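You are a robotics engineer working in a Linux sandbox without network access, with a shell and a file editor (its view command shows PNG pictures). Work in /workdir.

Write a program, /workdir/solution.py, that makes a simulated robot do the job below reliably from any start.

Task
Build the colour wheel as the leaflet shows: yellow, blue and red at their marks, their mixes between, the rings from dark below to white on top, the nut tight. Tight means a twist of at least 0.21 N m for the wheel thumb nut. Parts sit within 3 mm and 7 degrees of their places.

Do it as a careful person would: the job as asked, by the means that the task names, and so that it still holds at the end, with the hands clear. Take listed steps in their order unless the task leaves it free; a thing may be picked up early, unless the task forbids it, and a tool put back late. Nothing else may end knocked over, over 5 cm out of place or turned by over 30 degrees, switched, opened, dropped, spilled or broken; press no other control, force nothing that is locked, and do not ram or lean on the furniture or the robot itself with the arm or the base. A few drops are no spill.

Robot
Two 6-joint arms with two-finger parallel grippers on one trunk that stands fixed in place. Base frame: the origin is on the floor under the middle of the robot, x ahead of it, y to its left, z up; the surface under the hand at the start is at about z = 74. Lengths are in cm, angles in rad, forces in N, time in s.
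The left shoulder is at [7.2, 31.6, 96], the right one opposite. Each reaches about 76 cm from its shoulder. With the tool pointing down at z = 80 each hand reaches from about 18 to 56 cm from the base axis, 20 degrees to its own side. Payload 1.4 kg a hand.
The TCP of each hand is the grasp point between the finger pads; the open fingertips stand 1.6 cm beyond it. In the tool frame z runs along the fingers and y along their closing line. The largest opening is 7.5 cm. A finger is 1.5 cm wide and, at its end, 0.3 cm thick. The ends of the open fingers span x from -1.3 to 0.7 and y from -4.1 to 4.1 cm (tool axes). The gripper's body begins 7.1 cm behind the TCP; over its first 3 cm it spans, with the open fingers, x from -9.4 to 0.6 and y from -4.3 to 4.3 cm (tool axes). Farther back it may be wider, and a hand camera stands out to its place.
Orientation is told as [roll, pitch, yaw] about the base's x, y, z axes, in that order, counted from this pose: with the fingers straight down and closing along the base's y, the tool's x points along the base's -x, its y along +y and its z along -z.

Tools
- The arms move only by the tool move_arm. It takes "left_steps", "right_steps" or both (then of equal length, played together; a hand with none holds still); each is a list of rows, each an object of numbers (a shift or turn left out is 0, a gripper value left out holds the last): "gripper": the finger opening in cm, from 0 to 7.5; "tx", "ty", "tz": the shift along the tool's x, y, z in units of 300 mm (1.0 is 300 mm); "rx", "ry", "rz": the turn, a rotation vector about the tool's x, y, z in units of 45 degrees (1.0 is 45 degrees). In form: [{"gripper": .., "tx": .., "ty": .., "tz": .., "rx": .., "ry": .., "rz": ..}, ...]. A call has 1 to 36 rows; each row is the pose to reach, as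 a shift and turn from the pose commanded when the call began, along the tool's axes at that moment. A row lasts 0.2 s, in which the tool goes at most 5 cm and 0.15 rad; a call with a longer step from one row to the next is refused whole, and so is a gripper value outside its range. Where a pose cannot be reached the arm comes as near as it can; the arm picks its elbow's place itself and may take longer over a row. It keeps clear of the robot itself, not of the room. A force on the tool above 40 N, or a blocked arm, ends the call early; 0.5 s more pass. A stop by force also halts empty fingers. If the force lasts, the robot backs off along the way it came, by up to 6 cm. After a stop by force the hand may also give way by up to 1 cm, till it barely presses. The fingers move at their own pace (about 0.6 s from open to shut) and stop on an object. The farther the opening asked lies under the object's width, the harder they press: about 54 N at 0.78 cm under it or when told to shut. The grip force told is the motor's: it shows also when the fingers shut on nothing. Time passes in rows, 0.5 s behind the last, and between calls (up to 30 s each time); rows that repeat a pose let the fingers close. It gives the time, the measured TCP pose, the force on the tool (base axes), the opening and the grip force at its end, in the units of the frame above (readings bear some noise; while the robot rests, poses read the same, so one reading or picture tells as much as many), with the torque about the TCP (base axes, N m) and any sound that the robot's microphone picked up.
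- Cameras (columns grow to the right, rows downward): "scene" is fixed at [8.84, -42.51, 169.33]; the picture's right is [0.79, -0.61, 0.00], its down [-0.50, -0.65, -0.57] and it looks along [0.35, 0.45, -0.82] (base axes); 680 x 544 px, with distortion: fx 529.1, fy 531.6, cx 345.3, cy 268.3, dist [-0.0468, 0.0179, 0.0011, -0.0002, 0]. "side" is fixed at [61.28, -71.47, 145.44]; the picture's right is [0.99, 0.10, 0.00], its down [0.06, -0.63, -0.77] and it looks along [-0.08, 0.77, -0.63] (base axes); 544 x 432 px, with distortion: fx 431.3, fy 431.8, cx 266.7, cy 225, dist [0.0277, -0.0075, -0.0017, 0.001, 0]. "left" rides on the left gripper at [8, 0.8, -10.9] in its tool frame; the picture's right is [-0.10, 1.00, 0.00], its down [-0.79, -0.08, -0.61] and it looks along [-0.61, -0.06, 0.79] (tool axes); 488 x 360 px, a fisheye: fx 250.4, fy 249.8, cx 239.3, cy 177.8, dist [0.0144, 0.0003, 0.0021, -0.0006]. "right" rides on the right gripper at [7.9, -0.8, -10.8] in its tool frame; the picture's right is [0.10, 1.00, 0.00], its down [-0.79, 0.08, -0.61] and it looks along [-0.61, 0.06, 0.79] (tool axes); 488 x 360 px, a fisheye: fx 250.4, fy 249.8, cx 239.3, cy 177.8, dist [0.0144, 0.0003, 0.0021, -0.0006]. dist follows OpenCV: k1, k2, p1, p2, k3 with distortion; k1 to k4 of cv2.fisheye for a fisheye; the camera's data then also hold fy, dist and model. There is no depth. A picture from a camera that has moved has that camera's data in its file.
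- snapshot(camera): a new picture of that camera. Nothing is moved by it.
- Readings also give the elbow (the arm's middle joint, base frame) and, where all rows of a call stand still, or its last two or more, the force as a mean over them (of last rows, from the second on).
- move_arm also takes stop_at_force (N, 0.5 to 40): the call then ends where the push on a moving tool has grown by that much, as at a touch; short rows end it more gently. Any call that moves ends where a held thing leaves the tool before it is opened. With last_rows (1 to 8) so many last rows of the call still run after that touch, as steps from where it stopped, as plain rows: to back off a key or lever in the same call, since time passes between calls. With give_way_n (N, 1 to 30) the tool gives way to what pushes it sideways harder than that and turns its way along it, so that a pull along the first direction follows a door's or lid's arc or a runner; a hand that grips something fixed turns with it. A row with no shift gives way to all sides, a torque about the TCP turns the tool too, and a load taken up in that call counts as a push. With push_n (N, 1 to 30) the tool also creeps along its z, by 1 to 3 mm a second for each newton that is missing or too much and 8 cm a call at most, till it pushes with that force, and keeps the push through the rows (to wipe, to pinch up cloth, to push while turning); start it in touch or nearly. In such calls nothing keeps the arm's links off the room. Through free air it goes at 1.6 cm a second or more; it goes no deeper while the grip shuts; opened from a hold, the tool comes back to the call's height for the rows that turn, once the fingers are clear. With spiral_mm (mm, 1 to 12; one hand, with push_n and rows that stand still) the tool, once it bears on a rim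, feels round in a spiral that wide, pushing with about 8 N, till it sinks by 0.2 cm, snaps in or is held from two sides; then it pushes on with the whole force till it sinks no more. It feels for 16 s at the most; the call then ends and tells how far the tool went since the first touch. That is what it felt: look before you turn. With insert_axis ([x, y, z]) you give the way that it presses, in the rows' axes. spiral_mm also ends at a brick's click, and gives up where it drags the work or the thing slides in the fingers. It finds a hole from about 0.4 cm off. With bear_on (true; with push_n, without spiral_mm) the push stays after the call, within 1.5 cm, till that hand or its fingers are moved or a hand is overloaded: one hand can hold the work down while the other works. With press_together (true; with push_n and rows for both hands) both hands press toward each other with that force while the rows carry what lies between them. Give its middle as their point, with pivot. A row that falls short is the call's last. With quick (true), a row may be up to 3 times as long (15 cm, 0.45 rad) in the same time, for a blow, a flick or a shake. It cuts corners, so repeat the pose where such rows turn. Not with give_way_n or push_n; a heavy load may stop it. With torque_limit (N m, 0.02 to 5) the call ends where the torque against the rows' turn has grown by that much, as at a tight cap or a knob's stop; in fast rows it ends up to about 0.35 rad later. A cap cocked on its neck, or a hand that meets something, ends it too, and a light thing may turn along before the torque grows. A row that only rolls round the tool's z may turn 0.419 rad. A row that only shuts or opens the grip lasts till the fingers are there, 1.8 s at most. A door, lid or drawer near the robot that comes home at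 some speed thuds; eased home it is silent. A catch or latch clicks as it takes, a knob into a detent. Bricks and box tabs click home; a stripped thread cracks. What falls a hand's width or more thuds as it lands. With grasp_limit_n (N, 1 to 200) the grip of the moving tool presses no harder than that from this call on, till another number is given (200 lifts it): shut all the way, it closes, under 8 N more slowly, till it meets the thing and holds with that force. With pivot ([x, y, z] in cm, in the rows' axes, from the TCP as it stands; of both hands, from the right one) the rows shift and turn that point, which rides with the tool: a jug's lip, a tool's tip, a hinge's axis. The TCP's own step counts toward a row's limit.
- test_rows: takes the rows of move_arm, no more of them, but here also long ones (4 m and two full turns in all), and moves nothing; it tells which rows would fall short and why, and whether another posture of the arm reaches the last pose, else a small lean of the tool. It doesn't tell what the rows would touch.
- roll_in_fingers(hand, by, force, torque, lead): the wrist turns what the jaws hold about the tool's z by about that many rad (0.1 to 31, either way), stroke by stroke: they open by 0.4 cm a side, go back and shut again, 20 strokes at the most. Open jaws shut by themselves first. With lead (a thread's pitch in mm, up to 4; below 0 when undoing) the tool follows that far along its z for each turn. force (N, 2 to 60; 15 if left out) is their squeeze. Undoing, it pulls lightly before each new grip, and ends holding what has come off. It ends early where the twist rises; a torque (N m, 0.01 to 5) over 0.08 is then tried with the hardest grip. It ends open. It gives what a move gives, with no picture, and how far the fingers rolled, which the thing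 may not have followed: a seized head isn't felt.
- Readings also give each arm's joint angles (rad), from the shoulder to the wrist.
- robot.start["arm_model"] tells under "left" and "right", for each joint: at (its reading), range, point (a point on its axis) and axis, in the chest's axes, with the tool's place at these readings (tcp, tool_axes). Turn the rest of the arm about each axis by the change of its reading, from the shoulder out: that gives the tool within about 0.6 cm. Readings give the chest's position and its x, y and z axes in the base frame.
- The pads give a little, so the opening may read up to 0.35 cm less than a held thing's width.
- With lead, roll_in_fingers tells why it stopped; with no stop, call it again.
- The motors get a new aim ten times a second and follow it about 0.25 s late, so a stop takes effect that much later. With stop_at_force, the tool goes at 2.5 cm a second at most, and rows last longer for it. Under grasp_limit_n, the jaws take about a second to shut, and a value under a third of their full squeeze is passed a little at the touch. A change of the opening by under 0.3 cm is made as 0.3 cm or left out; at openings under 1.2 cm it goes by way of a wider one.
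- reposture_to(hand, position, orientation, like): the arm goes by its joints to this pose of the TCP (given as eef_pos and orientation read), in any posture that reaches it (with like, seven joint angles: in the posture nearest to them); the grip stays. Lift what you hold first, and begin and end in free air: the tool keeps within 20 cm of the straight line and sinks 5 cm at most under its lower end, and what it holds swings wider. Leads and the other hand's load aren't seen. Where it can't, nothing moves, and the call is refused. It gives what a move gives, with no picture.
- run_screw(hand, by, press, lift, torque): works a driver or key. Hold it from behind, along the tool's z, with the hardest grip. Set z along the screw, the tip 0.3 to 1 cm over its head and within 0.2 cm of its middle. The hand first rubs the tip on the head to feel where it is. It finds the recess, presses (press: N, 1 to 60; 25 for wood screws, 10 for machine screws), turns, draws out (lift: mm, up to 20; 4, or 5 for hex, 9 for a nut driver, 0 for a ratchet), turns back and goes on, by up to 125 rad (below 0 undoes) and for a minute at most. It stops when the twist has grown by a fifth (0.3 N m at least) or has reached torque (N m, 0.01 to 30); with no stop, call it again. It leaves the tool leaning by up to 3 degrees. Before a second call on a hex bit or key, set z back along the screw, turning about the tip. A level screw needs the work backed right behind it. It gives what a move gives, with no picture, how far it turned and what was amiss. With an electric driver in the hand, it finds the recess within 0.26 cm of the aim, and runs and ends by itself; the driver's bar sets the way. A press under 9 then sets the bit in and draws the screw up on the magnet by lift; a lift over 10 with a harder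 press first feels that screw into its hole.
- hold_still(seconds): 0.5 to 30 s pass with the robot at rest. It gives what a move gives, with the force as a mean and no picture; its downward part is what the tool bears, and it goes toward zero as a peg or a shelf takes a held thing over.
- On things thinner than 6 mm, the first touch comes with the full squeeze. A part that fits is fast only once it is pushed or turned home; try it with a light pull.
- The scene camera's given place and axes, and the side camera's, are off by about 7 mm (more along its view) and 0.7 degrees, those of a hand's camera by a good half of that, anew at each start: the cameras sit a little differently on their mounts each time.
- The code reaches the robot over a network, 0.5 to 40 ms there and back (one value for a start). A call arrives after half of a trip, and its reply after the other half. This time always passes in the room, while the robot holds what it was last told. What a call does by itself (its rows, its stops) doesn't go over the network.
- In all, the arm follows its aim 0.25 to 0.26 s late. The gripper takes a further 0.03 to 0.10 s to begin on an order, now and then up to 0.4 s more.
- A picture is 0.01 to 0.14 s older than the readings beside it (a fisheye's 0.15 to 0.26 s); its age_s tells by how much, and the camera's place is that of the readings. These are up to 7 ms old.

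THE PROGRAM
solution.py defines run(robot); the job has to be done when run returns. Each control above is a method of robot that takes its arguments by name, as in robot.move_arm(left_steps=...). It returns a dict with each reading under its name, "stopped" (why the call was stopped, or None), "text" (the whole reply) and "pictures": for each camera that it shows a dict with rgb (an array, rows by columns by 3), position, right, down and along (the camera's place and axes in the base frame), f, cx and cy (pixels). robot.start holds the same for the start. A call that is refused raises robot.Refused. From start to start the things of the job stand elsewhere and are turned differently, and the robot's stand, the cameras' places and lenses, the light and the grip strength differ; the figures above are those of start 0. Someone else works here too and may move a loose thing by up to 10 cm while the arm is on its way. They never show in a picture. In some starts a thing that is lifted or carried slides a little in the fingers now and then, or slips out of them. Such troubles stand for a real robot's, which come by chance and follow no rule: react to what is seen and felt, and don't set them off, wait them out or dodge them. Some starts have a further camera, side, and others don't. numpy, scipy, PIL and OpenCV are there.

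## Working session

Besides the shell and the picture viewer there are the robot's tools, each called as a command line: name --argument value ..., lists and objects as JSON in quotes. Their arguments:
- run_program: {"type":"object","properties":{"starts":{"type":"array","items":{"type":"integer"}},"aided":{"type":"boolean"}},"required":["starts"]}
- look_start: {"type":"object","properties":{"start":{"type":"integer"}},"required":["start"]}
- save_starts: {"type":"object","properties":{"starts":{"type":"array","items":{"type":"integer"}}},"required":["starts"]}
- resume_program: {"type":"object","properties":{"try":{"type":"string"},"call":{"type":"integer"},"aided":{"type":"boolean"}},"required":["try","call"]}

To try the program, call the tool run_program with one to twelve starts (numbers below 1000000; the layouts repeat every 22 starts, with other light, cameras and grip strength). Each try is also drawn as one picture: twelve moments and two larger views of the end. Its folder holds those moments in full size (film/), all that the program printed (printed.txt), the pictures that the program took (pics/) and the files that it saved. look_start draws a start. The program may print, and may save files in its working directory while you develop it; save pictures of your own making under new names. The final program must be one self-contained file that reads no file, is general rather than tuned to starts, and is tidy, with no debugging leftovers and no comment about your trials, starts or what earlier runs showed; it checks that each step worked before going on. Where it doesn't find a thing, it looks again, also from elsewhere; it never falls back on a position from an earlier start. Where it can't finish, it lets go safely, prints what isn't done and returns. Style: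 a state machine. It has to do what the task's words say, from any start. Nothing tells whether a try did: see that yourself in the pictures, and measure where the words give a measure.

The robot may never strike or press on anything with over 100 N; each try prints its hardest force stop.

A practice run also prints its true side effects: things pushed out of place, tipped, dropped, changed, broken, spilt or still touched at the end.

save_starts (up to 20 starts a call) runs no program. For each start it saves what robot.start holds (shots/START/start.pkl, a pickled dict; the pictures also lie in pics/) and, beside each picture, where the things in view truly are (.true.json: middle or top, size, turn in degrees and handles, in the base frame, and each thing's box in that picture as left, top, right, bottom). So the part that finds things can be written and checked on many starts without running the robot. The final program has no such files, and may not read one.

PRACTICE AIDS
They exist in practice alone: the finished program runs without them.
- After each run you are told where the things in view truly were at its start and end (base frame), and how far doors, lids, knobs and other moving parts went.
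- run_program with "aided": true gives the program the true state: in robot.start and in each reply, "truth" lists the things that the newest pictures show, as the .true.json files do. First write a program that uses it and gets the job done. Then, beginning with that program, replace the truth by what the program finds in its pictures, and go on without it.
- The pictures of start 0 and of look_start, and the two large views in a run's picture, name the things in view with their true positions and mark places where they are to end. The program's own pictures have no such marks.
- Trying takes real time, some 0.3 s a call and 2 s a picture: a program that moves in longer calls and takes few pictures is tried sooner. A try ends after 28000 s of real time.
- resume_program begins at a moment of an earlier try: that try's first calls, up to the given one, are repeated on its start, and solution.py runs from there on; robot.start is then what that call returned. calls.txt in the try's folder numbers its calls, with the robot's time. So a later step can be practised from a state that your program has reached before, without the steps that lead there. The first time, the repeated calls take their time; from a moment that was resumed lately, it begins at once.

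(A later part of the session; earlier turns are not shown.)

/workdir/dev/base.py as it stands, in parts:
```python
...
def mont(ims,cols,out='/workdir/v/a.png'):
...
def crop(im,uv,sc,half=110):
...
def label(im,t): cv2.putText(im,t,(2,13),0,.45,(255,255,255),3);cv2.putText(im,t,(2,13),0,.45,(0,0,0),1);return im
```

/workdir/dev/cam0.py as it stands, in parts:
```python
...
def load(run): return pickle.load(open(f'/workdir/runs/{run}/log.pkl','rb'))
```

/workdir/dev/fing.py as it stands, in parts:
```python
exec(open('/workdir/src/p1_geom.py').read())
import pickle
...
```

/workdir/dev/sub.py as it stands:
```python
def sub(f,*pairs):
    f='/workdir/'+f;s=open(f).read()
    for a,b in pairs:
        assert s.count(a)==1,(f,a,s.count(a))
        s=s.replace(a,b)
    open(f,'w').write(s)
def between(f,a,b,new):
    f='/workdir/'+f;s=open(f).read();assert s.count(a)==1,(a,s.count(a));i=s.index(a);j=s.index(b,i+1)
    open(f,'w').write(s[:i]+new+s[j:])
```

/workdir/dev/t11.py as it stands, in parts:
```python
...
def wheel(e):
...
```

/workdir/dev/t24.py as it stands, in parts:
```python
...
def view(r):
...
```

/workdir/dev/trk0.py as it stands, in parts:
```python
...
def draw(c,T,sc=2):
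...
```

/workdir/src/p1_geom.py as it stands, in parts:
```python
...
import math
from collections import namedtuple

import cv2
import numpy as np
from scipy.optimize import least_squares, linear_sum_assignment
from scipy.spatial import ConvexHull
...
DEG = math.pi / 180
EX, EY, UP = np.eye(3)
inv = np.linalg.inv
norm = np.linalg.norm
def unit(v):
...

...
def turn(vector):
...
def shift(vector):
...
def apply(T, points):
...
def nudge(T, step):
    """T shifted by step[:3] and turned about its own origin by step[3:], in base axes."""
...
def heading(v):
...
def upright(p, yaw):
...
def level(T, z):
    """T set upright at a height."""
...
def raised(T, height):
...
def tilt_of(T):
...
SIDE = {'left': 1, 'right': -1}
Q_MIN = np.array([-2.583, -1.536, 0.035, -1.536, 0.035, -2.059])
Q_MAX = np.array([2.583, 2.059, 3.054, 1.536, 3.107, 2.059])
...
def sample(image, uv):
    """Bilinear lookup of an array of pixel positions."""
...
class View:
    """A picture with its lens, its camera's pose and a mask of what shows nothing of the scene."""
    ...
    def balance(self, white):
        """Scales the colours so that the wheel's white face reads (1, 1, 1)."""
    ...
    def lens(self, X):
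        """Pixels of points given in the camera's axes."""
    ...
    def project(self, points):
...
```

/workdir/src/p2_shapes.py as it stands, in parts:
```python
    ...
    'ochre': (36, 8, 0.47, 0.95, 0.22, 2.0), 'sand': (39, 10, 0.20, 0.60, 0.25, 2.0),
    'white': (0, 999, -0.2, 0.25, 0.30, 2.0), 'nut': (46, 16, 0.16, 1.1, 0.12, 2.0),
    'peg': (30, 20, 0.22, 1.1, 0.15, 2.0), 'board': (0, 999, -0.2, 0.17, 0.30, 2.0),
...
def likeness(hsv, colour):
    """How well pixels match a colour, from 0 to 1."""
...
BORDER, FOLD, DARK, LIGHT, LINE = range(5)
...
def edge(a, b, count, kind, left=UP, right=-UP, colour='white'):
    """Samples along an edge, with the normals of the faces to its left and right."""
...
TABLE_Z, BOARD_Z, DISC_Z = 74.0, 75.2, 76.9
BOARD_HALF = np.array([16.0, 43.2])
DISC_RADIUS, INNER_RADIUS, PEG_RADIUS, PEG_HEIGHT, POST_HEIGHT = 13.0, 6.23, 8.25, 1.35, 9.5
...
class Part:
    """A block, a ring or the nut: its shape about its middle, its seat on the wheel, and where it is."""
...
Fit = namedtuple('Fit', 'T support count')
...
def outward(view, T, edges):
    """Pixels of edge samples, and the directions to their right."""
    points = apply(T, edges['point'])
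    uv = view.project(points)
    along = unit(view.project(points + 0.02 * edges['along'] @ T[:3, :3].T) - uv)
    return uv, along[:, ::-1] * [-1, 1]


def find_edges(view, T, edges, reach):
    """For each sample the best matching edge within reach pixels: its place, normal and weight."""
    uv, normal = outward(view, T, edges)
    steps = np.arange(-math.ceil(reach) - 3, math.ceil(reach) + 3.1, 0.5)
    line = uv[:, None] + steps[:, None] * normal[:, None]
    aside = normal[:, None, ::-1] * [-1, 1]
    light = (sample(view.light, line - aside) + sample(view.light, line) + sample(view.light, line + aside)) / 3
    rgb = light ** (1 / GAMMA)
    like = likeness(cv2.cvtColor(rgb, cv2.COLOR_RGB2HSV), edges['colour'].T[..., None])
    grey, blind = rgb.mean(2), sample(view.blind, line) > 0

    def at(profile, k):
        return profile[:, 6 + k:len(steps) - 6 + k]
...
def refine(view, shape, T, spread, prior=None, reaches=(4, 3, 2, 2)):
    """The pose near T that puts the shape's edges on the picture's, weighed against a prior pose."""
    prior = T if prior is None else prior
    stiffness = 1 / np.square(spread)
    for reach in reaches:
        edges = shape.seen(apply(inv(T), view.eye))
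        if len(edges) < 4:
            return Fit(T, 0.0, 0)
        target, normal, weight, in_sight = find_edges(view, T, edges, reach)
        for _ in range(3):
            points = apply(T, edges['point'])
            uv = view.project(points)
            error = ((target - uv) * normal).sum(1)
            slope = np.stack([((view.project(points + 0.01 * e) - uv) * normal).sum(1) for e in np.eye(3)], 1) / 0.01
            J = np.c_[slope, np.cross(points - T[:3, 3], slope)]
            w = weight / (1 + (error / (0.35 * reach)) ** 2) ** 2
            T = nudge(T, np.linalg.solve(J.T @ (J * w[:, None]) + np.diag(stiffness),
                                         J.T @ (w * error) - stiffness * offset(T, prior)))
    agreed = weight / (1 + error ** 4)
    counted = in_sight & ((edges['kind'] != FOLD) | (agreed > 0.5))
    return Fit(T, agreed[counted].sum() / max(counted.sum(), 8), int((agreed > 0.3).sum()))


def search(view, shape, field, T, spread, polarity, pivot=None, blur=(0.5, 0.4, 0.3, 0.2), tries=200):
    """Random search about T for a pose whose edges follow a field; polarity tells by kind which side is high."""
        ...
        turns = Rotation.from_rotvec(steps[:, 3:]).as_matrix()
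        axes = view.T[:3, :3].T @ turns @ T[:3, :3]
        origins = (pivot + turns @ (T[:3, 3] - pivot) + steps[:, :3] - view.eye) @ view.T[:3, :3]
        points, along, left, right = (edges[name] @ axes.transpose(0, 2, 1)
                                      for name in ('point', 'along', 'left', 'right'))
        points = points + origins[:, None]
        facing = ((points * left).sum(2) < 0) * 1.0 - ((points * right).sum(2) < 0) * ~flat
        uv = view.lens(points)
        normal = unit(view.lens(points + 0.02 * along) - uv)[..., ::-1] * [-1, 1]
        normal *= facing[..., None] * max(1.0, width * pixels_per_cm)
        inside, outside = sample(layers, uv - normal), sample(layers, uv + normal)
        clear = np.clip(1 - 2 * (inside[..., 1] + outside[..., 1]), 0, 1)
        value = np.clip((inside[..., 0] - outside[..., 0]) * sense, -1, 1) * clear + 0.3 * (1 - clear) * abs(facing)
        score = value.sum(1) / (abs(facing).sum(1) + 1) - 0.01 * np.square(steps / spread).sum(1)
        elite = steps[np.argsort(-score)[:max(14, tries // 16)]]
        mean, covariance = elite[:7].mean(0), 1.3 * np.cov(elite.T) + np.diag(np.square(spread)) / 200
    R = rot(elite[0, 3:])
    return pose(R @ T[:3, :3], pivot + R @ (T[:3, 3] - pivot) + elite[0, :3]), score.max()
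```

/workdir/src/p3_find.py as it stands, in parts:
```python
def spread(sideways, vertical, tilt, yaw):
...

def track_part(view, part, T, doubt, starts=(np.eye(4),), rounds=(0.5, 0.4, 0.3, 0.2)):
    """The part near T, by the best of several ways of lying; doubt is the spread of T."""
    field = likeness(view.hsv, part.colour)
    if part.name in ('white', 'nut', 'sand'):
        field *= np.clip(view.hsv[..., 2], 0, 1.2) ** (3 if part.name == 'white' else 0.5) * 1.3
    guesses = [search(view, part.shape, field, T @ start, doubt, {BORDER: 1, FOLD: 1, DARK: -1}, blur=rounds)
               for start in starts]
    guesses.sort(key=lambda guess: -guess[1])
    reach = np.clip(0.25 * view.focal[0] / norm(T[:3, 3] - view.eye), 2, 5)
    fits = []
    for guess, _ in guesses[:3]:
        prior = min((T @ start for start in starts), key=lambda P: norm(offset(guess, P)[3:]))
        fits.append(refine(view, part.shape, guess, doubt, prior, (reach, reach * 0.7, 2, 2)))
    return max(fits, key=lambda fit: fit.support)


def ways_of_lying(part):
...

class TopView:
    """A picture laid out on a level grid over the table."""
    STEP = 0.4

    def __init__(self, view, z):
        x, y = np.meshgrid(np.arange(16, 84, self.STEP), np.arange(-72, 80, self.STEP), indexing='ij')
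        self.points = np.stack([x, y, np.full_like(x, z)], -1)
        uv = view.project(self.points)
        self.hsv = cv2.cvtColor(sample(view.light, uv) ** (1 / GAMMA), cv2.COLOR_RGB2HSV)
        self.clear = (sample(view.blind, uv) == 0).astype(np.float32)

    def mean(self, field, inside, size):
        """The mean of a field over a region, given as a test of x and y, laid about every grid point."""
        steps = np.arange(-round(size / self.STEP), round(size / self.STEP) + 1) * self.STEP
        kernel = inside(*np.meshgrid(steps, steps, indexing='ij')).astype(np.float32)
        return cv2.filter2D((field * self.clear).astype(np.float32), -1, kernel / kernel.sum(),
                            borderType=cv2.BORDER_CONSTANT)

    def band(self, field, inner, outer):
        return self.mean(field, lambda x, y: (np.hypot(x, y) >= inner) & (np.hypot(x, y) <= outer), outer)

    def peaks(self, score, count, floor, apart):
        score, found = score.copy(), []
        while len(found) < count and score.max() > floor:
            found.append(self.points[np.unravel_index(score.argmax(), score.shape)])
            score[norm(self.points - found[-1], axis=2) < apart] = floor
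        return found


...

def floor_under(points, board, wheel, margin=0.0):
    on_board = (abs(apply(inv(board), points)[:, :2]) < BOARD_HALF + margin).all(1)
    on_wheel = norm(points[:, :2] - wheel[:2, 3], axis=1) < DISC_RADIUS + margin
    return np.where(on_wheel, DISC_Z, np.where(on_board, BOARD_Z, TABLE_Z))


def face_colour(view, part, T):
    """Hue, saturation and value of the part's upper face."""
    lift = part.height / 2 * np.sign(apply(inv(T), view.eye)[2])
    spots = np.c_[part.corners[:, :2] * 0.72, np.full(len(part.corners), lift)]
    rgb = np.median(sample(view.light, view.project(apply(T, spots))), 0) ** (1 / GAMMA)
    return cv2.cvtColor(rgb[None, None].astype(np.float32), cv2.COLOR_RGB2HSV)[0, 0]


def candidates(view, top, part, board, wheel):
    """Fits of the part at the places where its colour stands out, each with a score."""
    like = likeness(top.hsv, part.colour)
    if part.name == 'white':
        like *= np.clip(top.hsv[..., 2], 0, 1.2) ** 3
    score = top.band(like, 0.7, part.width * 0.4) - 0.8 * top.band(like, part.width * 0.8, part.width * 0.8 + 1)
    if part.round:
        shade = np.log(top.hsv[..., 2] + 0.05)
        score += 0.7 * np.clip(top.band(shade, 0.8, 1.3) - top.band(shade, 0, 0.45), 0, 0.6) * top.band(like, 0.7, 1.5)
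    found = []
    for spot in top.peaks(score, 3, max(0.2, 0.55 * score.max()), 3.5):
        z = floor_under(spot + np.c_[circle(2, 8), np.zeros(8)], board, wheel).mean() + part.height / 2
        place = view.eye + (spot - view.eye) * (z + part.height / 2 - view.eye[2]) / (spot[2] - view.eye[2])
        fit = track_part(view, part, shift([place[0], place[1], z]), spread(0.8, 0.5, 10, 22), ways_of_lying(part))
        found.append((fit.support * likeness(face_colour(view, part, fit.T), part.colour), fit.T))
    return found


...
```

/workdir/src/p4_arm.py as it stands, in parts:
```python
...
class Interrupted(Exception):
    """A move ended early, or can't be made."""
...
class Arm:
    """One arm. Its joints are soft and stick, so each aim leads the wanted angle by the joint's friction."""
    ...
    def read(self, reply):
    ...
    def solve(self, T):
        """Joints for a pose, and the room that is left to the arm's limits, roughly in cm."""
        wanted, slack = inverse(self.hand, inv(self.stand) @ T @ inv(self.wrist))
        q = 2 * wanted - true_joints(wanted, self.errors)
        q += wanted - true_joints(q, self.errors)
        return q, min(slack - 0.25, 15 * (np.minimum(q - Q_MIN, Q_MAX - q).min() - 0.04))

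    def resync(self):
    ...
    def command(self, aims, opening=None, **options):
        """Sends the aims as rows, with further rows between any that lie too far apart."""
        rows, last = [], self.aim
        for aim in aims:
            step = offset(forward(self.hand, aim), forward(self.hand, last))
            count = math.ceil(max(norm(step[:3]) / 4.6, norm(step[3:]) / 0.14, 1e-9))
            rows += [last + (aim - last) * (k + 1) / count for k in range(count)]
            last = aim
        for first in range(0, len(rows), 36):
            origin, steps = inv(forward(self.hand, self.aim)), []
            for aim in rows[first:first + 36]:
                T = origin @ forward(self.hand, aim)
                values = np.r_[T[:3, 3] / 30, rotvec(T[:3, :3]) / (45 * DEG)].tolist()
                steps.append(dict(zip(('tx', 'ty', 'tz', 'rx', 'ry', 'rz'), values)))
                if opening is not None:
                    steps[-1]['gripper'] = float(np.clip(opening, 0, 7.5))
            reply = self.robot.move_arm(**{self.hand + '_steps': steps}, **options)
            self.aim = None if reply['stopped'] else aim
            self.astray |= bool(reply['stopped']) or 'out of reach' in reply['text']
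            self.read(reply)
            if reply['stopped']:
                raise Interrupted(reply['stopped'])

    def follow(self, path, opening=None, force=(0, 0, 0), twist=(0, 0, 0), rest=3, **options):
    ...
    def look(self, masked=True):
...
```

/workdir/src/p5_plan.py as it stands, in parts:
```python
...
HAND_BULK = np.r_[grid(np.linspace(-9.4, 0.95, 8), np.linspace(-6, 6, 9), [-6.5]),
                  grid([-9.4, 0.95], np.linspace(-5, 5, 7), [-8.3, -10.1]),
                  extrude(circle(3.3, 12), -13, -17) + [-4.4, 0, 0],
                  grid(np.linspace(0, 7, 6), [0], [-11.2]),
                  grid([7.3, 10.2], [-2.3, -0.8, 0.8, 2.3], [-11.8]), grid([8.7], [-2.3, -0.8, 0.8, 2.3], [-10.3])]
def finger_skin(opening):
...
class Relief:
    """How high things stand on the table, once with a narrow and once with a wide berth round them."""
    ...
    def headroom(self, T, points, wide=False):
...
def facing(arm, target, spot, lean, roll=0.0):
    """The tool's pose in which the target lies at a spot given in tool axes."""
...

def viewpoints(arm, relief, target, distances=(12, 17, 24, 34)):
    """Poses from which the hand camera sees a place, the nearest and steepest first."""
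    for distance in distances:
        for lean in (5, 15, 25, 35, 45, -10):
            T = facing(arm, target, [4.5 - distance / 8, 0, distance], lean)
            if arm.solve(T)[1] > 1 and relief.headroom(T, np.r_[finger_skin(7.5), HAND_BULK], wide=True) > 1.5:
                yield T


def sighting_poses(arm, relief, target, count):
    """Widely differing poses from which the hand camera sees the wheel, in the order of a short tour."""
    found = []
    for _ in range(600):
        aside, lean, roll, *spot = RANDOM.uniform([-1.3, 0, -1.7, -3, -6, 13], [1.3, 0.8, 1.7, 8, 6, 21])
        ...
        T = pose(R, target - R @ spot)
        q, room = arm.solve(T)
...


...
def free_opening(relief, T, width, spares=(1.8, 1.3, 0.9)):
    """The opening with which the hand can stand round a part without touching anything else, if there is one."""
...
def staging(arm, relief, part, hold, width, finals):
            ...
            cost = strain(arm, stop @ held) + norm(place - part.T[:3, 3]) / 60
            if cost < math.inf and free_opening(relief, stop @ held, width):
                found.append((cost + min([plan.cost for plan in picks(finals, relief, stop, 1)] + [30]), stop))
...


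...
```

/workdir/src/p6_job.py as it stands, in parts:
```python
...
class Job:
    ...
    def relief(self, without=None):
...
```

View /workdir/v/a.png

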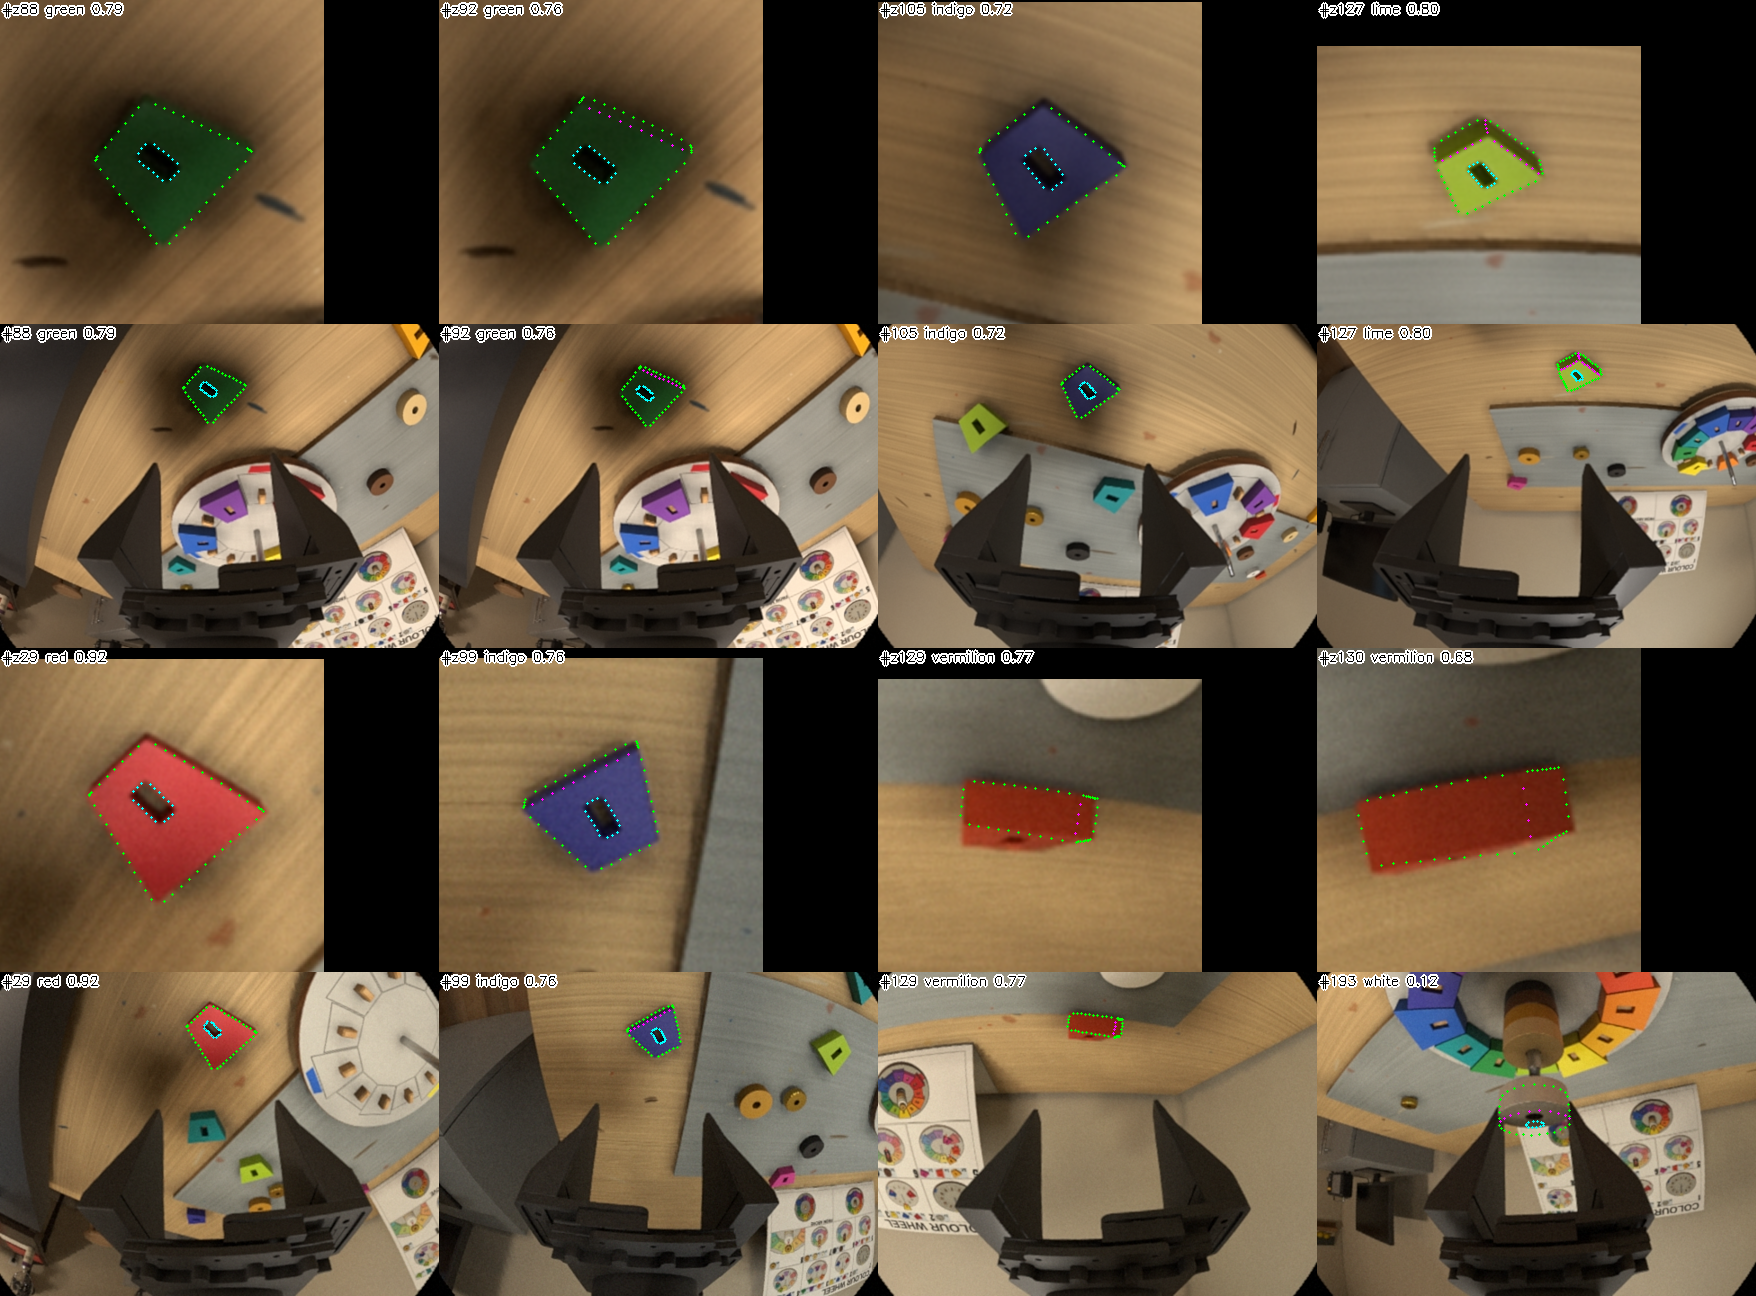

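```bash
cd /workdir; cp -r src src_021; python - <<'P'
exec(open('/workdir/dev/sub.py').read())
sub('src/p1_geom.py',('least_squares, linear_sum_assignment','least_squares, linear_sum_assignment, linprog'))
sub('src/p2_shapes.py',
("'nut': (46, 16, 0.16,","'nut': (49, 21, 0.14,"),
('''    """Pixels of edge samples, and the directions to their right."""
    points = apply(T, edges['point'])
    uv = view.project(points)
    along = unit(view.project(points + 0.02 * edges['along'] @ T[:3, :3].T) - uv)
    return uv, along[:, ::-1] * [-1, 1]
''','''    """Pixels of edge samples, and steps to their right that are as long as the samples look."""
    points = apply(T, edges['point'])
    uv = view.project(points)
    return uv, (view.project(points + 0.02 * edges['along'] @ T[:3, :3].T) - uv)[:, ::-1] * [-1, 1]
'''),
('''    uv, normal = outward(view, T, edges)
''','''    uv, normal = outward(view, T, edges)
    normal = unit(normal)
'''),
('''    counted = in_sight & ((edges['kind'] != FOLD) | (agreed > 0.5))
    return Fit(T, agreed[counted].sum() / max(counted.sum(), 8), int((agreed > 0.3).sum()))
''','''    length = norm(outward(view, T, edges)[1], axis=1)
    counted = (in_sight & ((edges['kind'] != FOLD) | (agreed > 0.5))) * length / length.mean()
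    return Fit(T, agreed @ counted / max(counted.sum(), 8), int((agreed > 0.3).sum()))
'''),
('''        normal = unit(view.lens(points + 0.02 * along) - uv)[..., ::-1] * [-1, 1]
        normal *= facing[..., None] * max(1.0, width * pixels_per_cm)
''','''        along = view.lens(points + 0.02 * along) - uv
        length = abs(facing) * norm(along, axis=2) / (0.02 * pixels_per_cm)
        normal = unit(along)[..., ::-1] * [-1, 1] * facing[..., None] * max(1.0, width * pixels_per_cm)
'''),
('''* clear + 0.3 * (1 - clear) * abs(facing)
        score = value.sum(1) / (abs(facing).sum(1) + 1) - 0.01''','''* clear + 0.3 * (1 - clear)
        score = (value * length).sum(1) / (length.sum(1) + 1) - 0.01'''))
between('src/p3_find.py','def track_part(','class TopView','''def track_part(view, part, starts, doubt, rounds=(0.5, 0.4, 0.3, 0.2)):
    """The part near the best of several poses, each of which may be off by doubt."""
    field = likeness(view.hsv, part.colour)
    if part.name in ('white', 'nut', 'sand'):
        field *= np.clip(view.hsv[..., 2], 0, 1.2) ** (3 if part.name == 'white' else 0.5) * 1.3
    guesses = [(*search(view, part.shape, field, T, doubt, {BORDER: 1, FOLD: 1, DARK: -1}, blur=rounds), T)
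               for T in starts]
    guesses.sort(key=lambda guess: -guess[1])
    reach = np.clip(0.25 * view.focal[0] / norm(starts[0][:3, 3] - view.eye), 2, 5)
    pairs = [(guess, T) for guess, _, T in guesses[:3]] + [(starts[0], starts[0])]
    return max((refine(view, part.shape, guess, doubt, T, (reach, reach * 0.7, 2, 2)) for guess, T in pairs),
               key=lambda fit: fit.support)


def floor_under(points, board, wheel, margin=0.0):
    on_board = (abs(apply(inv(board), points)[:, :2]) < BOARD_HALF + margin).all(1)
    on_wheel = norm(points[:, :2] - wheel[:2, 3], axis=1) < DISC_RADIUS + margin
    return np.where(on_wheel, DISC_Z, np.where(on_board, BOARD_Z, TABLE_Z))


def resting_poses(part, T, board, wheel):
    """How the part can lie at about the place and heading of T: flat, or tipped over an edge."""
    flat, poses = level(T, 0), []
    outline = apply(flat, part.body.edges['point'])
    for margin in (0, -0.8, 0.8):
        *slope, z = linprog([0, 0, 1], -np.c_[outline[:, :2] - T[:2, 3], np.ones(len(outline))],
                            -floor_under(outline, board, wheel, margin), bounds=(None, None)).x
        rest = nudge(flat, np.array([0, 0, z + part.height / 2, slope[1], -slope[0], 0]))
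        if all(norm(rest - other) > 0.25 for other in poses):
            poses.append(rest)
    return poses


def track_lying(view, part, T, board, wheel, doubt):
    """The part as it rests within about doubt cm of T, turned in any way."""
    turned = [T @ turn(UP * k * 60 * DEG) for k in range(1 if part.round else 6)]
    rough = track_part(view, part, [rest for T in turned for rest in resting_poses(part, T, board, wheel)],
                       spread(doubt, 0.4, 5, 22))
    fit = track_part(view, part, resting_poses(part, rough.T, board, wheel), spread(0.3, 0.3, 1.5, 4), (0.3, 0.2))
    return fit if fit.support > rough.support - 0.1 else rough


''')
between('src/p3_find.py','''def floor_under(points, board, wheel, margin=0.0):
    on_board = (abs(apply(inv(board), points)[:, :2]) < BOARD_HALF + margin).all(1)
    on_wheel = norm(points[:, :2] - wheel[:2, 3], axis=1) < DISC_RADIUS + margin
    return np.where(on_wheel, DISC_Z, np.where(on_board, BOARD_Z, TABLE_Z))


def face_colour''','(view, part, T)','def face_colour')
sub('src/p3_find.py',("fit = track_part(view, part, shift([place[0], place[1], z]), spread(0.8, 0.5, 10, 22), ways_of_lying(part))","fit = track_lying(view, part, shift(place), board, wheel, 0.8)"))
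P
cat > dev/t40.py <<'P'
# replays the wide (inspect) fits of runs with the current code
exec(open('/workdir/dev/base.py').read())
def views(run):
    D=pickle.load(open(f'/workdir/runs/{run}/rec.pkl','rb'));S=pickle.loads(D['states'][max(D['states'])][1])
    for r in D['rec']:
        def mk(r=r):
            p=dict(D['pics'][r['pic']][2]);p['rgb']=cv2.imdecode(np.frombuffer(p['rgb'],np.uint8),1);v=View(p)
            if r['white'] is not None: v.balance(r['white'])
            v.T=r['cam'];v.blind=np.unpackbits(r['blind'])[:v.blind.size].reshape(v.blind.shape).astype(np.float32);return v
        c=D['pics'][r['pic']][0];S=pickle.loads(D['states'][max(k for k in D['states'] if k<=c)][1])
        yield r,mk,S
if __name__=='__main__':
  for run in sys.argv[1:]:
    out=[];t=time.time()
    for r,mk,S in views(run):
        if r['name']!='wheel' and len(r['args'])>1 and r['args'][0][0]>0.75 and r['args'][0][5]>.3:
            v=mk();p=Part(r['name']);fs=[track_lying(v,p,r['prior'],S['board'],S['wheel'],.8) for _ in range(2)]
            if min(f.support for f in fs)<.85 or max(tilt_of(f.T) for f in fs)>4*DEG or r['sup']<.8 or tilt_of(r['T'])>5*DEG:
              out.append(f"{r['i']}{r['name'][:3]} {r['sup']:.2f}t{tilt_of(r['T'])/DEG:.0f}>"+'/'.join(f"{f.support:.2f}t{tilt_of(f.T)/DEG:.0f}" for f in fs))
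    print(run,f'{time.time()-t:.0f}s',*out,sep='  ')
P
python dev/t40.py 021_start3 021_start21 & python dev/t40.py 021_start0 021_start4; wait
```

```text
021_start0  13s  29red 0.92t10>0.86t0/0.86t0  99ind 0.76t1>0.81t0/0.81t0  106tea 0.93t6>0.97t0/0.97t1  121amb 1.00t17>0.93t16/0.93t16  129ver 0.77t38>0.84t21/0.84t20  136ver 0.99t6>1.00t6/1.00t6  150mag 0.86t4>0.79t0/0.79t0  190whi 0.76t1>0.75t0/0.75t0  196whi 0.83t1>0.80t0/0.81t0  207nut 0.64t8>0.63t0/0.61t0
021_start4  14s  24red 0.88t5>0.74t22/0.89t5  63ora 0.76t2>0.76t0/0.79t0  84gre 0.99t13>0.99t14/0.99t14  92ind 0.79t3>0.76t0/0.76t0  111lim 0.98t9>0.95t17/0.87t19  118amb 0.79t1>0.83t0/0.83t0  254whi 0.78t1>0.77t0/0.77t0  261nut 0.83t5>0.84t1/0.84t1
021_start3  17s  26red 0.01t1>0.01t0/0.01t0  76vio 0.59t27>0.87t17/0.87t17  78vio 0.55t32>0.86t17/0.86t17  80vio 0.59t31>0.88t16/0.55t15  82vio 0.58t32>0.54t16/0.58t16  84vio 0.58t32>0.85t17/0.85t17  86vio 0.58t32>0.85t17/0.58t16  88vio 0.56t33>0.83t17/0.52t16  90vio 0.56t33>0.51t20/0.47t23  92vio 0.55t37>0.53t5/0.42t30  94vio 0.54t31>0.46t12/0.46t12  96vio 0.55t31>0.47t1/0.45t1  98vio 0.58t32>0.49t1/0.72t2  100vio 0.57t32>0.80t1/0.79t1  102vio 0.58t32>0.84t1/0.83t1
021_start21  20s  25red 0.79t2>0.81t1/0.81t1  44yel 0.86t3>0.85t1/0.84t1  55ora 0.93t6>0.89t1/0.88t1  83gre 0.96t5>0.87t1/0.87t1  88gre 0.79t10>0.80t6/0.80t6  92gre 0.76t6>0.70t0/0.70t0  100ind 0.77t1>0.79t0/0.79t0  105ind 0.72t10>0.71t0/0.71t0  124lim 1.00t21>1.00t22/1.00t22  126lim 0.04t21>0.12t18/0.12t18  127lim 0.80t0>0.81t0/0.81t0  131lim 0.78t0>0.76t0/0.77t0  219whi 0.79t1>0.78t0/0.78t0  226nut 0.23t5>0.27t0/0.26t0  227nut 0.28t4>0.33t0/0.24t0  228nut 0.30t4>0.18t0/0.19t0  229nut 0.54t1>0.53t0/0.52t0  230nut 0.15t7>0.25t0/0.25t0  231nut 0.83t5>0.75t1/0.73t1
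```

```bash
cd /workdir; cat > dev/t41.py <<'P'
import sys;A=sys.argv[1:];sys.argv=sys.argv[:1]
exec(open('/workdir/dev/t40.py').read())
ims=[]
for a in A:
    run,i=a.split(':')
    for r,mk,S in views(run):
        if r['i']==int(i):
            v=mk();p=Part(r['name']);fs=sorted([track_lying(v,p,r['prior'],S['board'],S['wheel'],.8) for _ in range(8)],key=lambda f:f.support)
            print(a,[f'{f.support:.2f}t{tilt_of(f.T)/DEG:.0f}y{heading(f.T[:3,0])/DEG:.0f}' for f in fs],r['prior'][:3,3],fs[-1].T[:3,3],fs[0].T[:3,3])
            for f in (fs[0],fs[-1]): ims.append(label(crop(draw(v,[(p.shape,f.T)],2.5,dim=False),v.project(f.T[:3,3]),2.5,150),f'{a} {f.support:.2f}'))
mont(ims,6)
P
python dev/t41.py 021_start4:24 021_start4:111 021_start3:82 021_start3:90 021_start3:94 021_start21:88
```

```text
021_start4:24 ['0.73t0y10', '0.77t22y9', '0.77t22y9', '0.78t23y8', '0.79t23y7', '0.89t5y11', '0.89t5y11', '0.90t5y10'] [ 40.42 -12.48  76.16] [ 39.97 -12.27  75.78] [ 39.93 -12.38  75.94]
021_start4:111 ['0.87t19y-134', '0.87t19y-134', '0.95t17y-134', '0.95t17y-134', '0.95t17y-134', '0.95t17y-134', '0.95t17y-134', '0.95t17y-134'] [ 38.96 -35.12  75.87] [ 39.3  -34.95  75.53] [ 39.34 -34.95  75.44]
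021_start3:82 ['0.46t17y80', '0.46t16y73', '0.47t17y77', '0.48t19y85', '0.49t17y79', '0.57t15y31', '0.58t16y32', '0.83t17y126'] [72.09 40.3  76.18] [72.25 40.45 75.77] [72.32 40.2  75.81]
021_start3:90 ['0.46t21y-106', '0.51t20y15', '0.51t20y15', '0.82t17y129', '0.82t17y129', '0.82t17y129', '0.83t17y129', '0.83t17y129'] [71.89 40.22 76.29] [72.41 40.63 75.61] [72.21 40.86 75.7 ]
021_start3:94 ['0.44t12y139', '0.44t12y141', '0.45t12y141', '0.45t12y141', '0.45t12y141', '0.46t12y140', '0.46t11y140', '0.47t12y140'] [72.96 40.92 76.5 ] [74.24 40.64 75.94] [74.23 40.63 75.89]
021_start21:88 ['0.80t6y2', '0.80t6y2', '0.80t6y2', '0.80t6y2', '0.80t6y2', '0.80t6y2', '0.80t6y2', '0.83t8y1'] [24.51 12.5  74.9 ] [24.78 12.33 74.42] [24.72 12.5  74.7 ]
```

View /workdir/v/a.png

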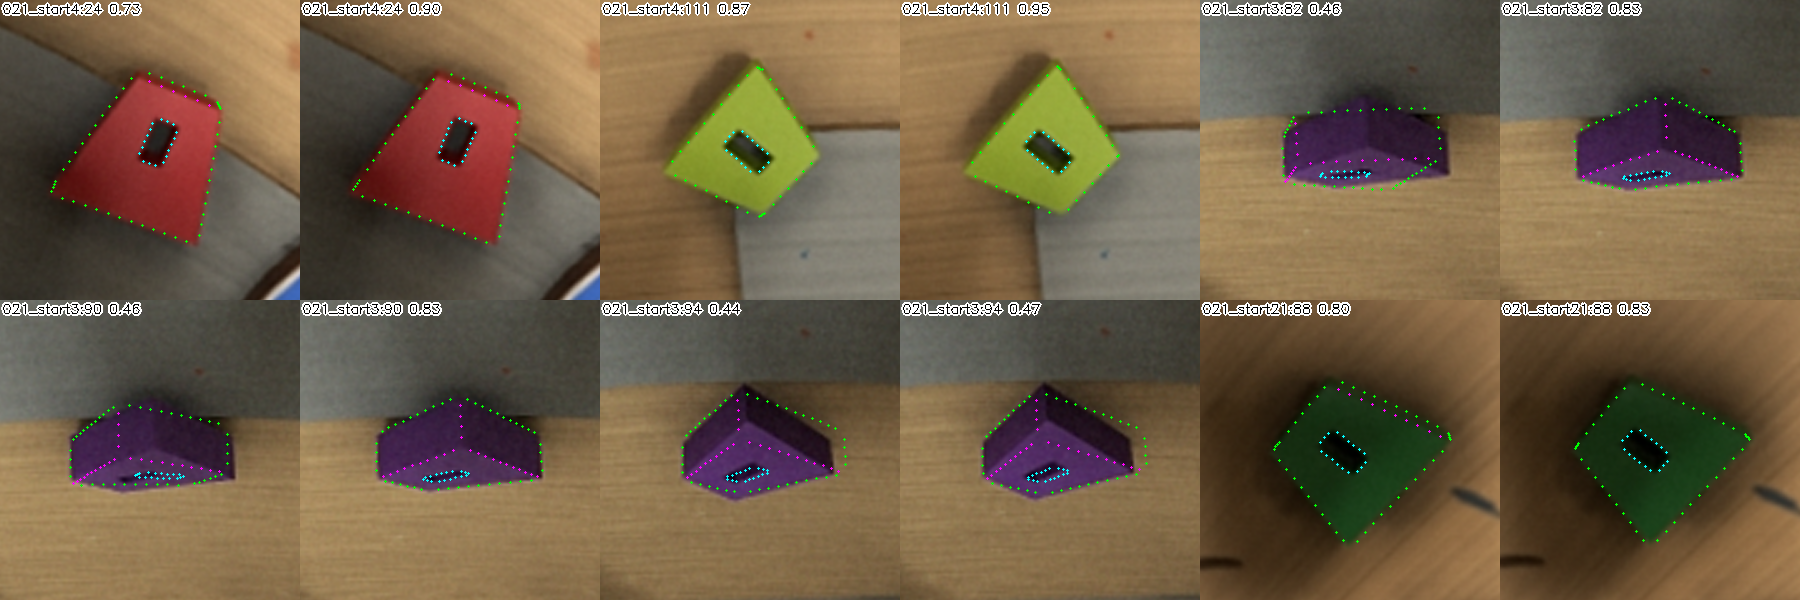

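```bash
cd /workdir; python - <<'P'
exec(open('/workdir/dev/sub.py').read())
sub('src/p1_geom.py',('from collections import namedtuple\n','from collections import namedtuple\nfrom itertools import product\n'))
sub('src/p3_find.py',("guesses[:3]]","guesses[:5]]"),
("[T @ turn(UP * k * 60 * DEG) for k in range(1 if part.round else 6)]","[T @ turn(UP * k * 45 * DEG) for k in range(1 if part.round else 8)]"),
("spread(doubt, 0.4, 5, 22))","spread(doubt, 0.4, 5, 18))"),
# a thing mostly hidden is no candidate
('''        found.append((fit.support * likeness(face_colour(view, part, fit.T), part.colour), fit.T))
''','''        if sample(view.blind, view.project(apply(fit.T, part.corners))).mean() < 0.4:
            found.append((fit.support * likeness(face_colour(view, part, fit.T), part.colour), fit.T))
'''))
sub('src/p4_arm.py',
('''        return q, min(slack - 0.25, 15 * (np.minimum(q - Q_MIN, Q_MAX - q).min() - 0.04))
''','''        camera = apply(T, [9.5, 0, -11.5]) - self.shoulder
        elbow_room = math.hypot(camera[0], camera[1]) - 12 + max(0.0, -8 - camera[2])
        return q, min(slack - 0.25, elbow_room, 15 * (np.minimum(q - Q_MIN, Q_MAX - q).min() - 0.04))
'''),
('''            self.aim = None if reply['stopped'] else aim
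            self.astray |= bool(reply['stopped']) or 'out of reach' in reply['text']
            self.read(reply)
            if reply['stopped']:
                raise Interrupted(reply['stopped'])
''','''            if reply['stopped'] or 'out of reach' in reply['text']:
                self.aim, self.astray = None, True
                self.read(reply)
                raise Interrupted
            self.aim = aim
            self.read(reply)
'''))
sub('src/p4_arm.py',('elbow_room = math','body_room = math'),('slack - 0.25, elbow_room,','slack - 0.25, body_room,'))
between('src/p5_plan.py','def viewpoints(','def sighting_poses','''def viewpoints(arm, relief, target, distances):
    """Poses from which the hand camera sees a place; first those from which it shows near by and a little aslant."""
    rated = []
    for distance, lean, (roll, aside) in product(distances, range(-10, 51, 10),
                                                 ((0, 0), (90, 0), (-90, 0), (90, 0.4), (-90, -0.4))):
        T = facing(arm, target, [4.5 - distance / 8, aside * distance, distance], lean, roll)
        slant = math.acos(unit(apply(T, arm.mount[:3, 3]) - target)[2])
        rated.append((distance / 8 + abs(slant / DEG - 32) / 10 + abs(roll) / 70, T))
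    for _, T in sorted(rated, key=lambda entry: entry[0]):
        if arm.solve(T)[1] > 1 and relief.headroom(T, np.r_[finger_skin(7.5), HAND_BULK], wide=True) > 1.5:
            yield T


''')
sub('src/p5_plan.py',("free_opening(relief, stop @ held, width)","free_opening(relief, raised(stop @ held, 0.5), width)"))
P
cat > dev/t42.py <<'P'
exec(open('/workdir/dev/base.py').read())
L=pickle.load(open('/workdir/dev/lay.pkl','rb'))
class R: start=pickle.load(open('/workdir/shots/0/start.pkl','rb'))
arms=[Arm(R,h) for h in SIDE];W,B,D=L[3];B=upright([W[0,3]+1.5,W[1,3],BOARD_Z],0);W=W.copy();W[0,3]=45;rel=Relief(B,W,[])
for x,y in ((26,30),(30,30),(34,30),(26,10),(45,30),(55,30),(60,40),(65,30),(70,30),(73,40),(72,20),(70,0),(76,40),(66,55),(45,6),(65,-30),(73,-40)):
    t=np.array([x,y,76.]);arm=arms[y<0];T=next(viewpoints(arm,rel,t,(12,17,24,34)),None)
    if T is None: print(x,y,None);continue
    C=T@arm.mount;X=apply(inv(C),t);a=math.acos(X[2]/norm(X))
    print(x,y,'dist %.0f slant %.0f'%(norm(X),math.acos(unit(C[:3,3]-t)[2])/DEG),'px',(unit(X[:2])*a*250+[239,178]).round(),'q',arm.solve(T)[0],'tcp',T[:3,3])
P
python dev/t42.py
```

```text
26 30 dist 24 slant 26 px [185.  74.] q [-0.24  0.29  1.96  1.08  1.61  1.34] tcp [32.81 27.   86.98]
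30 30 dist 24 slant 22 px [236.  68.] q [ 0.    0.01  2.19  0.78  1.57 -0.  ] tcp [30.87 30.   88.34]
34 30 dist 24 slant 32 px [236.  68.] q [ 0.   -0.07  2.29  0.59  1.57 -0.  ] tcp [32.71 30.   88.3 ]
26 10 dist 24 slant 32 px [236.  68.] q [-0.77 -0.07  2.29  0.59  1.58 -0.  ] tcp [25.08 10.89 88.3 ]
45 30 dist 24 slant 32 px [236.  68.] q [ 0.    0.33  1.83  0.65  1.57 -0.  ] tcp [43.71 30.   88.3 ]
55 30 dist 24 slant 32 px [236.  68.] q [ 0.    0.71  1.24  0.85  1.57 -0.  ] tcp [53.71 30.   88.3 ]
60 40 dist 24 slant 42 px [236.  68.] q [0.18 0.71 1.3  0.62 1.57 0.  ] tcp [56.65 39.39 87.89]
65 30 dist 24 slant 42 px [236.  68.] q [ 0.    0.91  0.95  0.77  1.57 -0.  ] tcp [61.6  30.   87.89]
70 30 dist 24 slant 32 px [288.  64.] q [ 0.15  0.83  1.26  0.37  1.66 -1.46] tcp [65.96 33.   88.28]
73 40 dist 24 slant 32 px [288.  64.] q [ 0.28  1.01  0.92  0.52  1.66 -1.46] tcp [68.57 42.38 88.28]
72 20 dist 24 slant 32 px [288.  64.] q [-0.01  0.96  1.03  0.48  1.66 -1.46] tcp [68.45 23.57 88.28]
70 0 dist 24 slant 38 px [185.  74.] q [-0.57  0.95  1.2   0.14  1.47  1.48] tcp [63.2  -0.15 87.39]
76 40 dist 24 slant 38 px [185.  74.] q [0.   0.96 1.19 0.14 1.46 1.48] tcp [70.37 36.17 87.39]
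66 55 dist 24 slant 32 px [288.  64.] q [ 0.53  0.87  1.19  0.4   1.66 -1.46] tcp [61.12 56.24 88.28]
45 6 dist 24 slant 32 px [236.  68.] q [-0.54  0.57  1.47  0.77  1.58 -0.  ] tcp [43.9   6.67 88.3 ]
65 -30 dist 24 slant 42 px [242.  68.] q [ 0.    0.91  0.95  0.77  1.57 -0.  ] tcp [ 61.6  -30.    87.89]
73 -40 dist 24 slant 32 px [190.  64.] q [-0.28  1.01  0.92  0.52  1.48  1.46] tcp [ 68.57 -42.38  88.28]
```

```bash
cd /workdir; cat > dev/t43.py <<'P'
exec(open('/workdir/dev/base.py').read())
for run in sys.argv[1:]:
    D=pickle.load(open(f'/workdir/runs/{run}/rec.pkl','rb'));last=None;o=[];pn=None
    for c in sorted(D['states']):
        n,b=D['states'][c];S=pickle.loads(b);W=S['wheel']
        if W is None: continue
        v=np.r_[W[:2,3],heading(W[:3,0])/DEG]
        if last is None or norm(v[:2]-last[:2])>.5 or abs(v[2]-last[2])>2: o.append(f'c{c} {pn}>{n} {S["_part"]} {v.round(1)}');last=v
        pn=n
    print(run,*o,sep='; ')
P
python dev/t43.py 021_start0 021_start3 021_start4 021_start21; grep -A14 "^S draw_wheel" runs/021_start4/log.txt | cut -c1-160 | sed -E 's/ +/ /g'; grep -A14 "^S return_wheel" runs/021_start4/log.txt | cut -c1-160 | sed -E 's/ +/ /g'
```

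```text
021_start0; c5 None>choose red [52.9 16.5  0.1]; c68 choose>choose red [43.6 16.8  6.7]; c817 choose>choose None [51.  16.6  9.6]
021_start3; c5 None>choose red [53.7  7.5 -0.2]; c67 choose>choose red [ 44.5   7.9 -12.7]
021_start4; c5 None>choose red [53.7  7.3 -0.1]; c69 choose>choose red [43.5  7.8 -7.3]; c859 choose>choose None [51.8  7.9 -3.6]
021_start21; c5 None>choose red [53.4  1.1 -0. ]; c69 choose>choose red [ 43.7   1.5 -14. ]
S draw_wheel red c59 t146 a1 
 c60 l n28 at [53.19 7.47 87.94] miss [-0.07 -0.09 -0.1 0.17 0.29 0.01] op7.49 tw-0.04
 #22 wheel 0.92/282 [-0.08 0.03 0.05 -0.04 0.03 -0.05]
 c62 l n11 at [53.03 7.42 81.13] miss [-0.15 -0.18 0.05 0.12 0.07 -0.15] op7.49 tw-0.07
 c63 grip (0,) op0.97 59.0
 c64 l n15 at [44. 8.65 80.81] miss [ 1.36 1.05 -0.28 -0.92 -2.04 5.33] F [-6. 0. 3.] op0.97 tw0.20
 c65 l n7 at [42.27 7.88 80.88] miss [ 0.99 1.34 -0.2 -0.19 -0.87 3.26] F [-6. 0. 3.] op0.97 tw0.12
 c66 l n3 at [42.43 8.17 80.8 ] miss [ 0.15 0.3 -0.08 0.21 -0.01 0.48] op0.97 tw0.01
 c67 grip (7.5,) op7.49 0.1
 c68 l n12 at [41.74 7.96 88.5 ] miss [ 0.02 0.26 -0.1 0.08 0.03 0.07] op7.49 tw0.05
 #23 wheel 0.67/217 [ 0.66 -0.18 0.08 -0.13 -0.11 -7.2 ]
S choose red c69 t173 a1 
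S inspect red c69 t173 a2 
 c70 l n25 at [ 22.94 50.96 100.18] miss [-0.06 -0.04 0.18 0.15 -0.22 -0.03] op7.49 tw0.04
 c71 r n20 at [ 42.16 -11.57 88.32] miss [-0.02 0.11 -0.05 0.22 0.14 1.47] op7.49 tw0.04
S return_wheel None c848 t2224 a2 
 c849 l n13 at [42.99 7.5 88.13] miss [-0.22 -0.35 0.1 0.02 -0.13 -0.82] op7.49 tw0.03
 #303 wheel 0.65/324 [-0.2 0.05 0.19 -0.01 -0.09 -0.09]
 c851 l n11 at [42.79 7.85 81.26] miss [-0.22 -0.04 0.03 0.14 0.25 -0.62] op7.49 tw0.03
 c852 grip (0,) op4.29 59.3
 c853 l n15 at [49.63 8.36 81.34] miss [-3.44 0.7 0.11 3.16 7.2 -0.73] F [ 6. -0.14 5.25] op4.33 tw0.20
 c854 l n10 at [51.66 8.18 81.25] miss [-3.41 1.22 0.02 4.01 7.66 -0.46] F [ 6. -0.14 5.25] op4.29 tw0.10
 c855 l n9 at [51.85 8.11 81.32] miss [-4.63 1.68 0.1 5.46 9.64 -0.98] F [ 6. -0.14 5.25] op4.29 tw-0.02
 c856 l n3 at [51.56 8.06 81.26] miss [-0.29 -0.05 -0.06 0.07 0.6 -0.34] op4.29 tw0.12
 c857 grip (7.5,) op7.49 0.0
 c858 l n12 at [51.96 8.44 88.97] miss [-0.15 0.15 -0.4 0.38 0.73 0.09] op7.49 tw0.03
 #304 wheel 0.61/340 [-0.16 0.14 0.17 -0.08 0.12 3.76]
S choose None c859 t2253 a2 
S withdraw None c859 t2253 a3 
 c860 l n27 at [ 22.89 50.97 100.32] miss [-0.11 -0.03 0.32 0.5 -0.36 0.22] op7.49 tw0.00
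```

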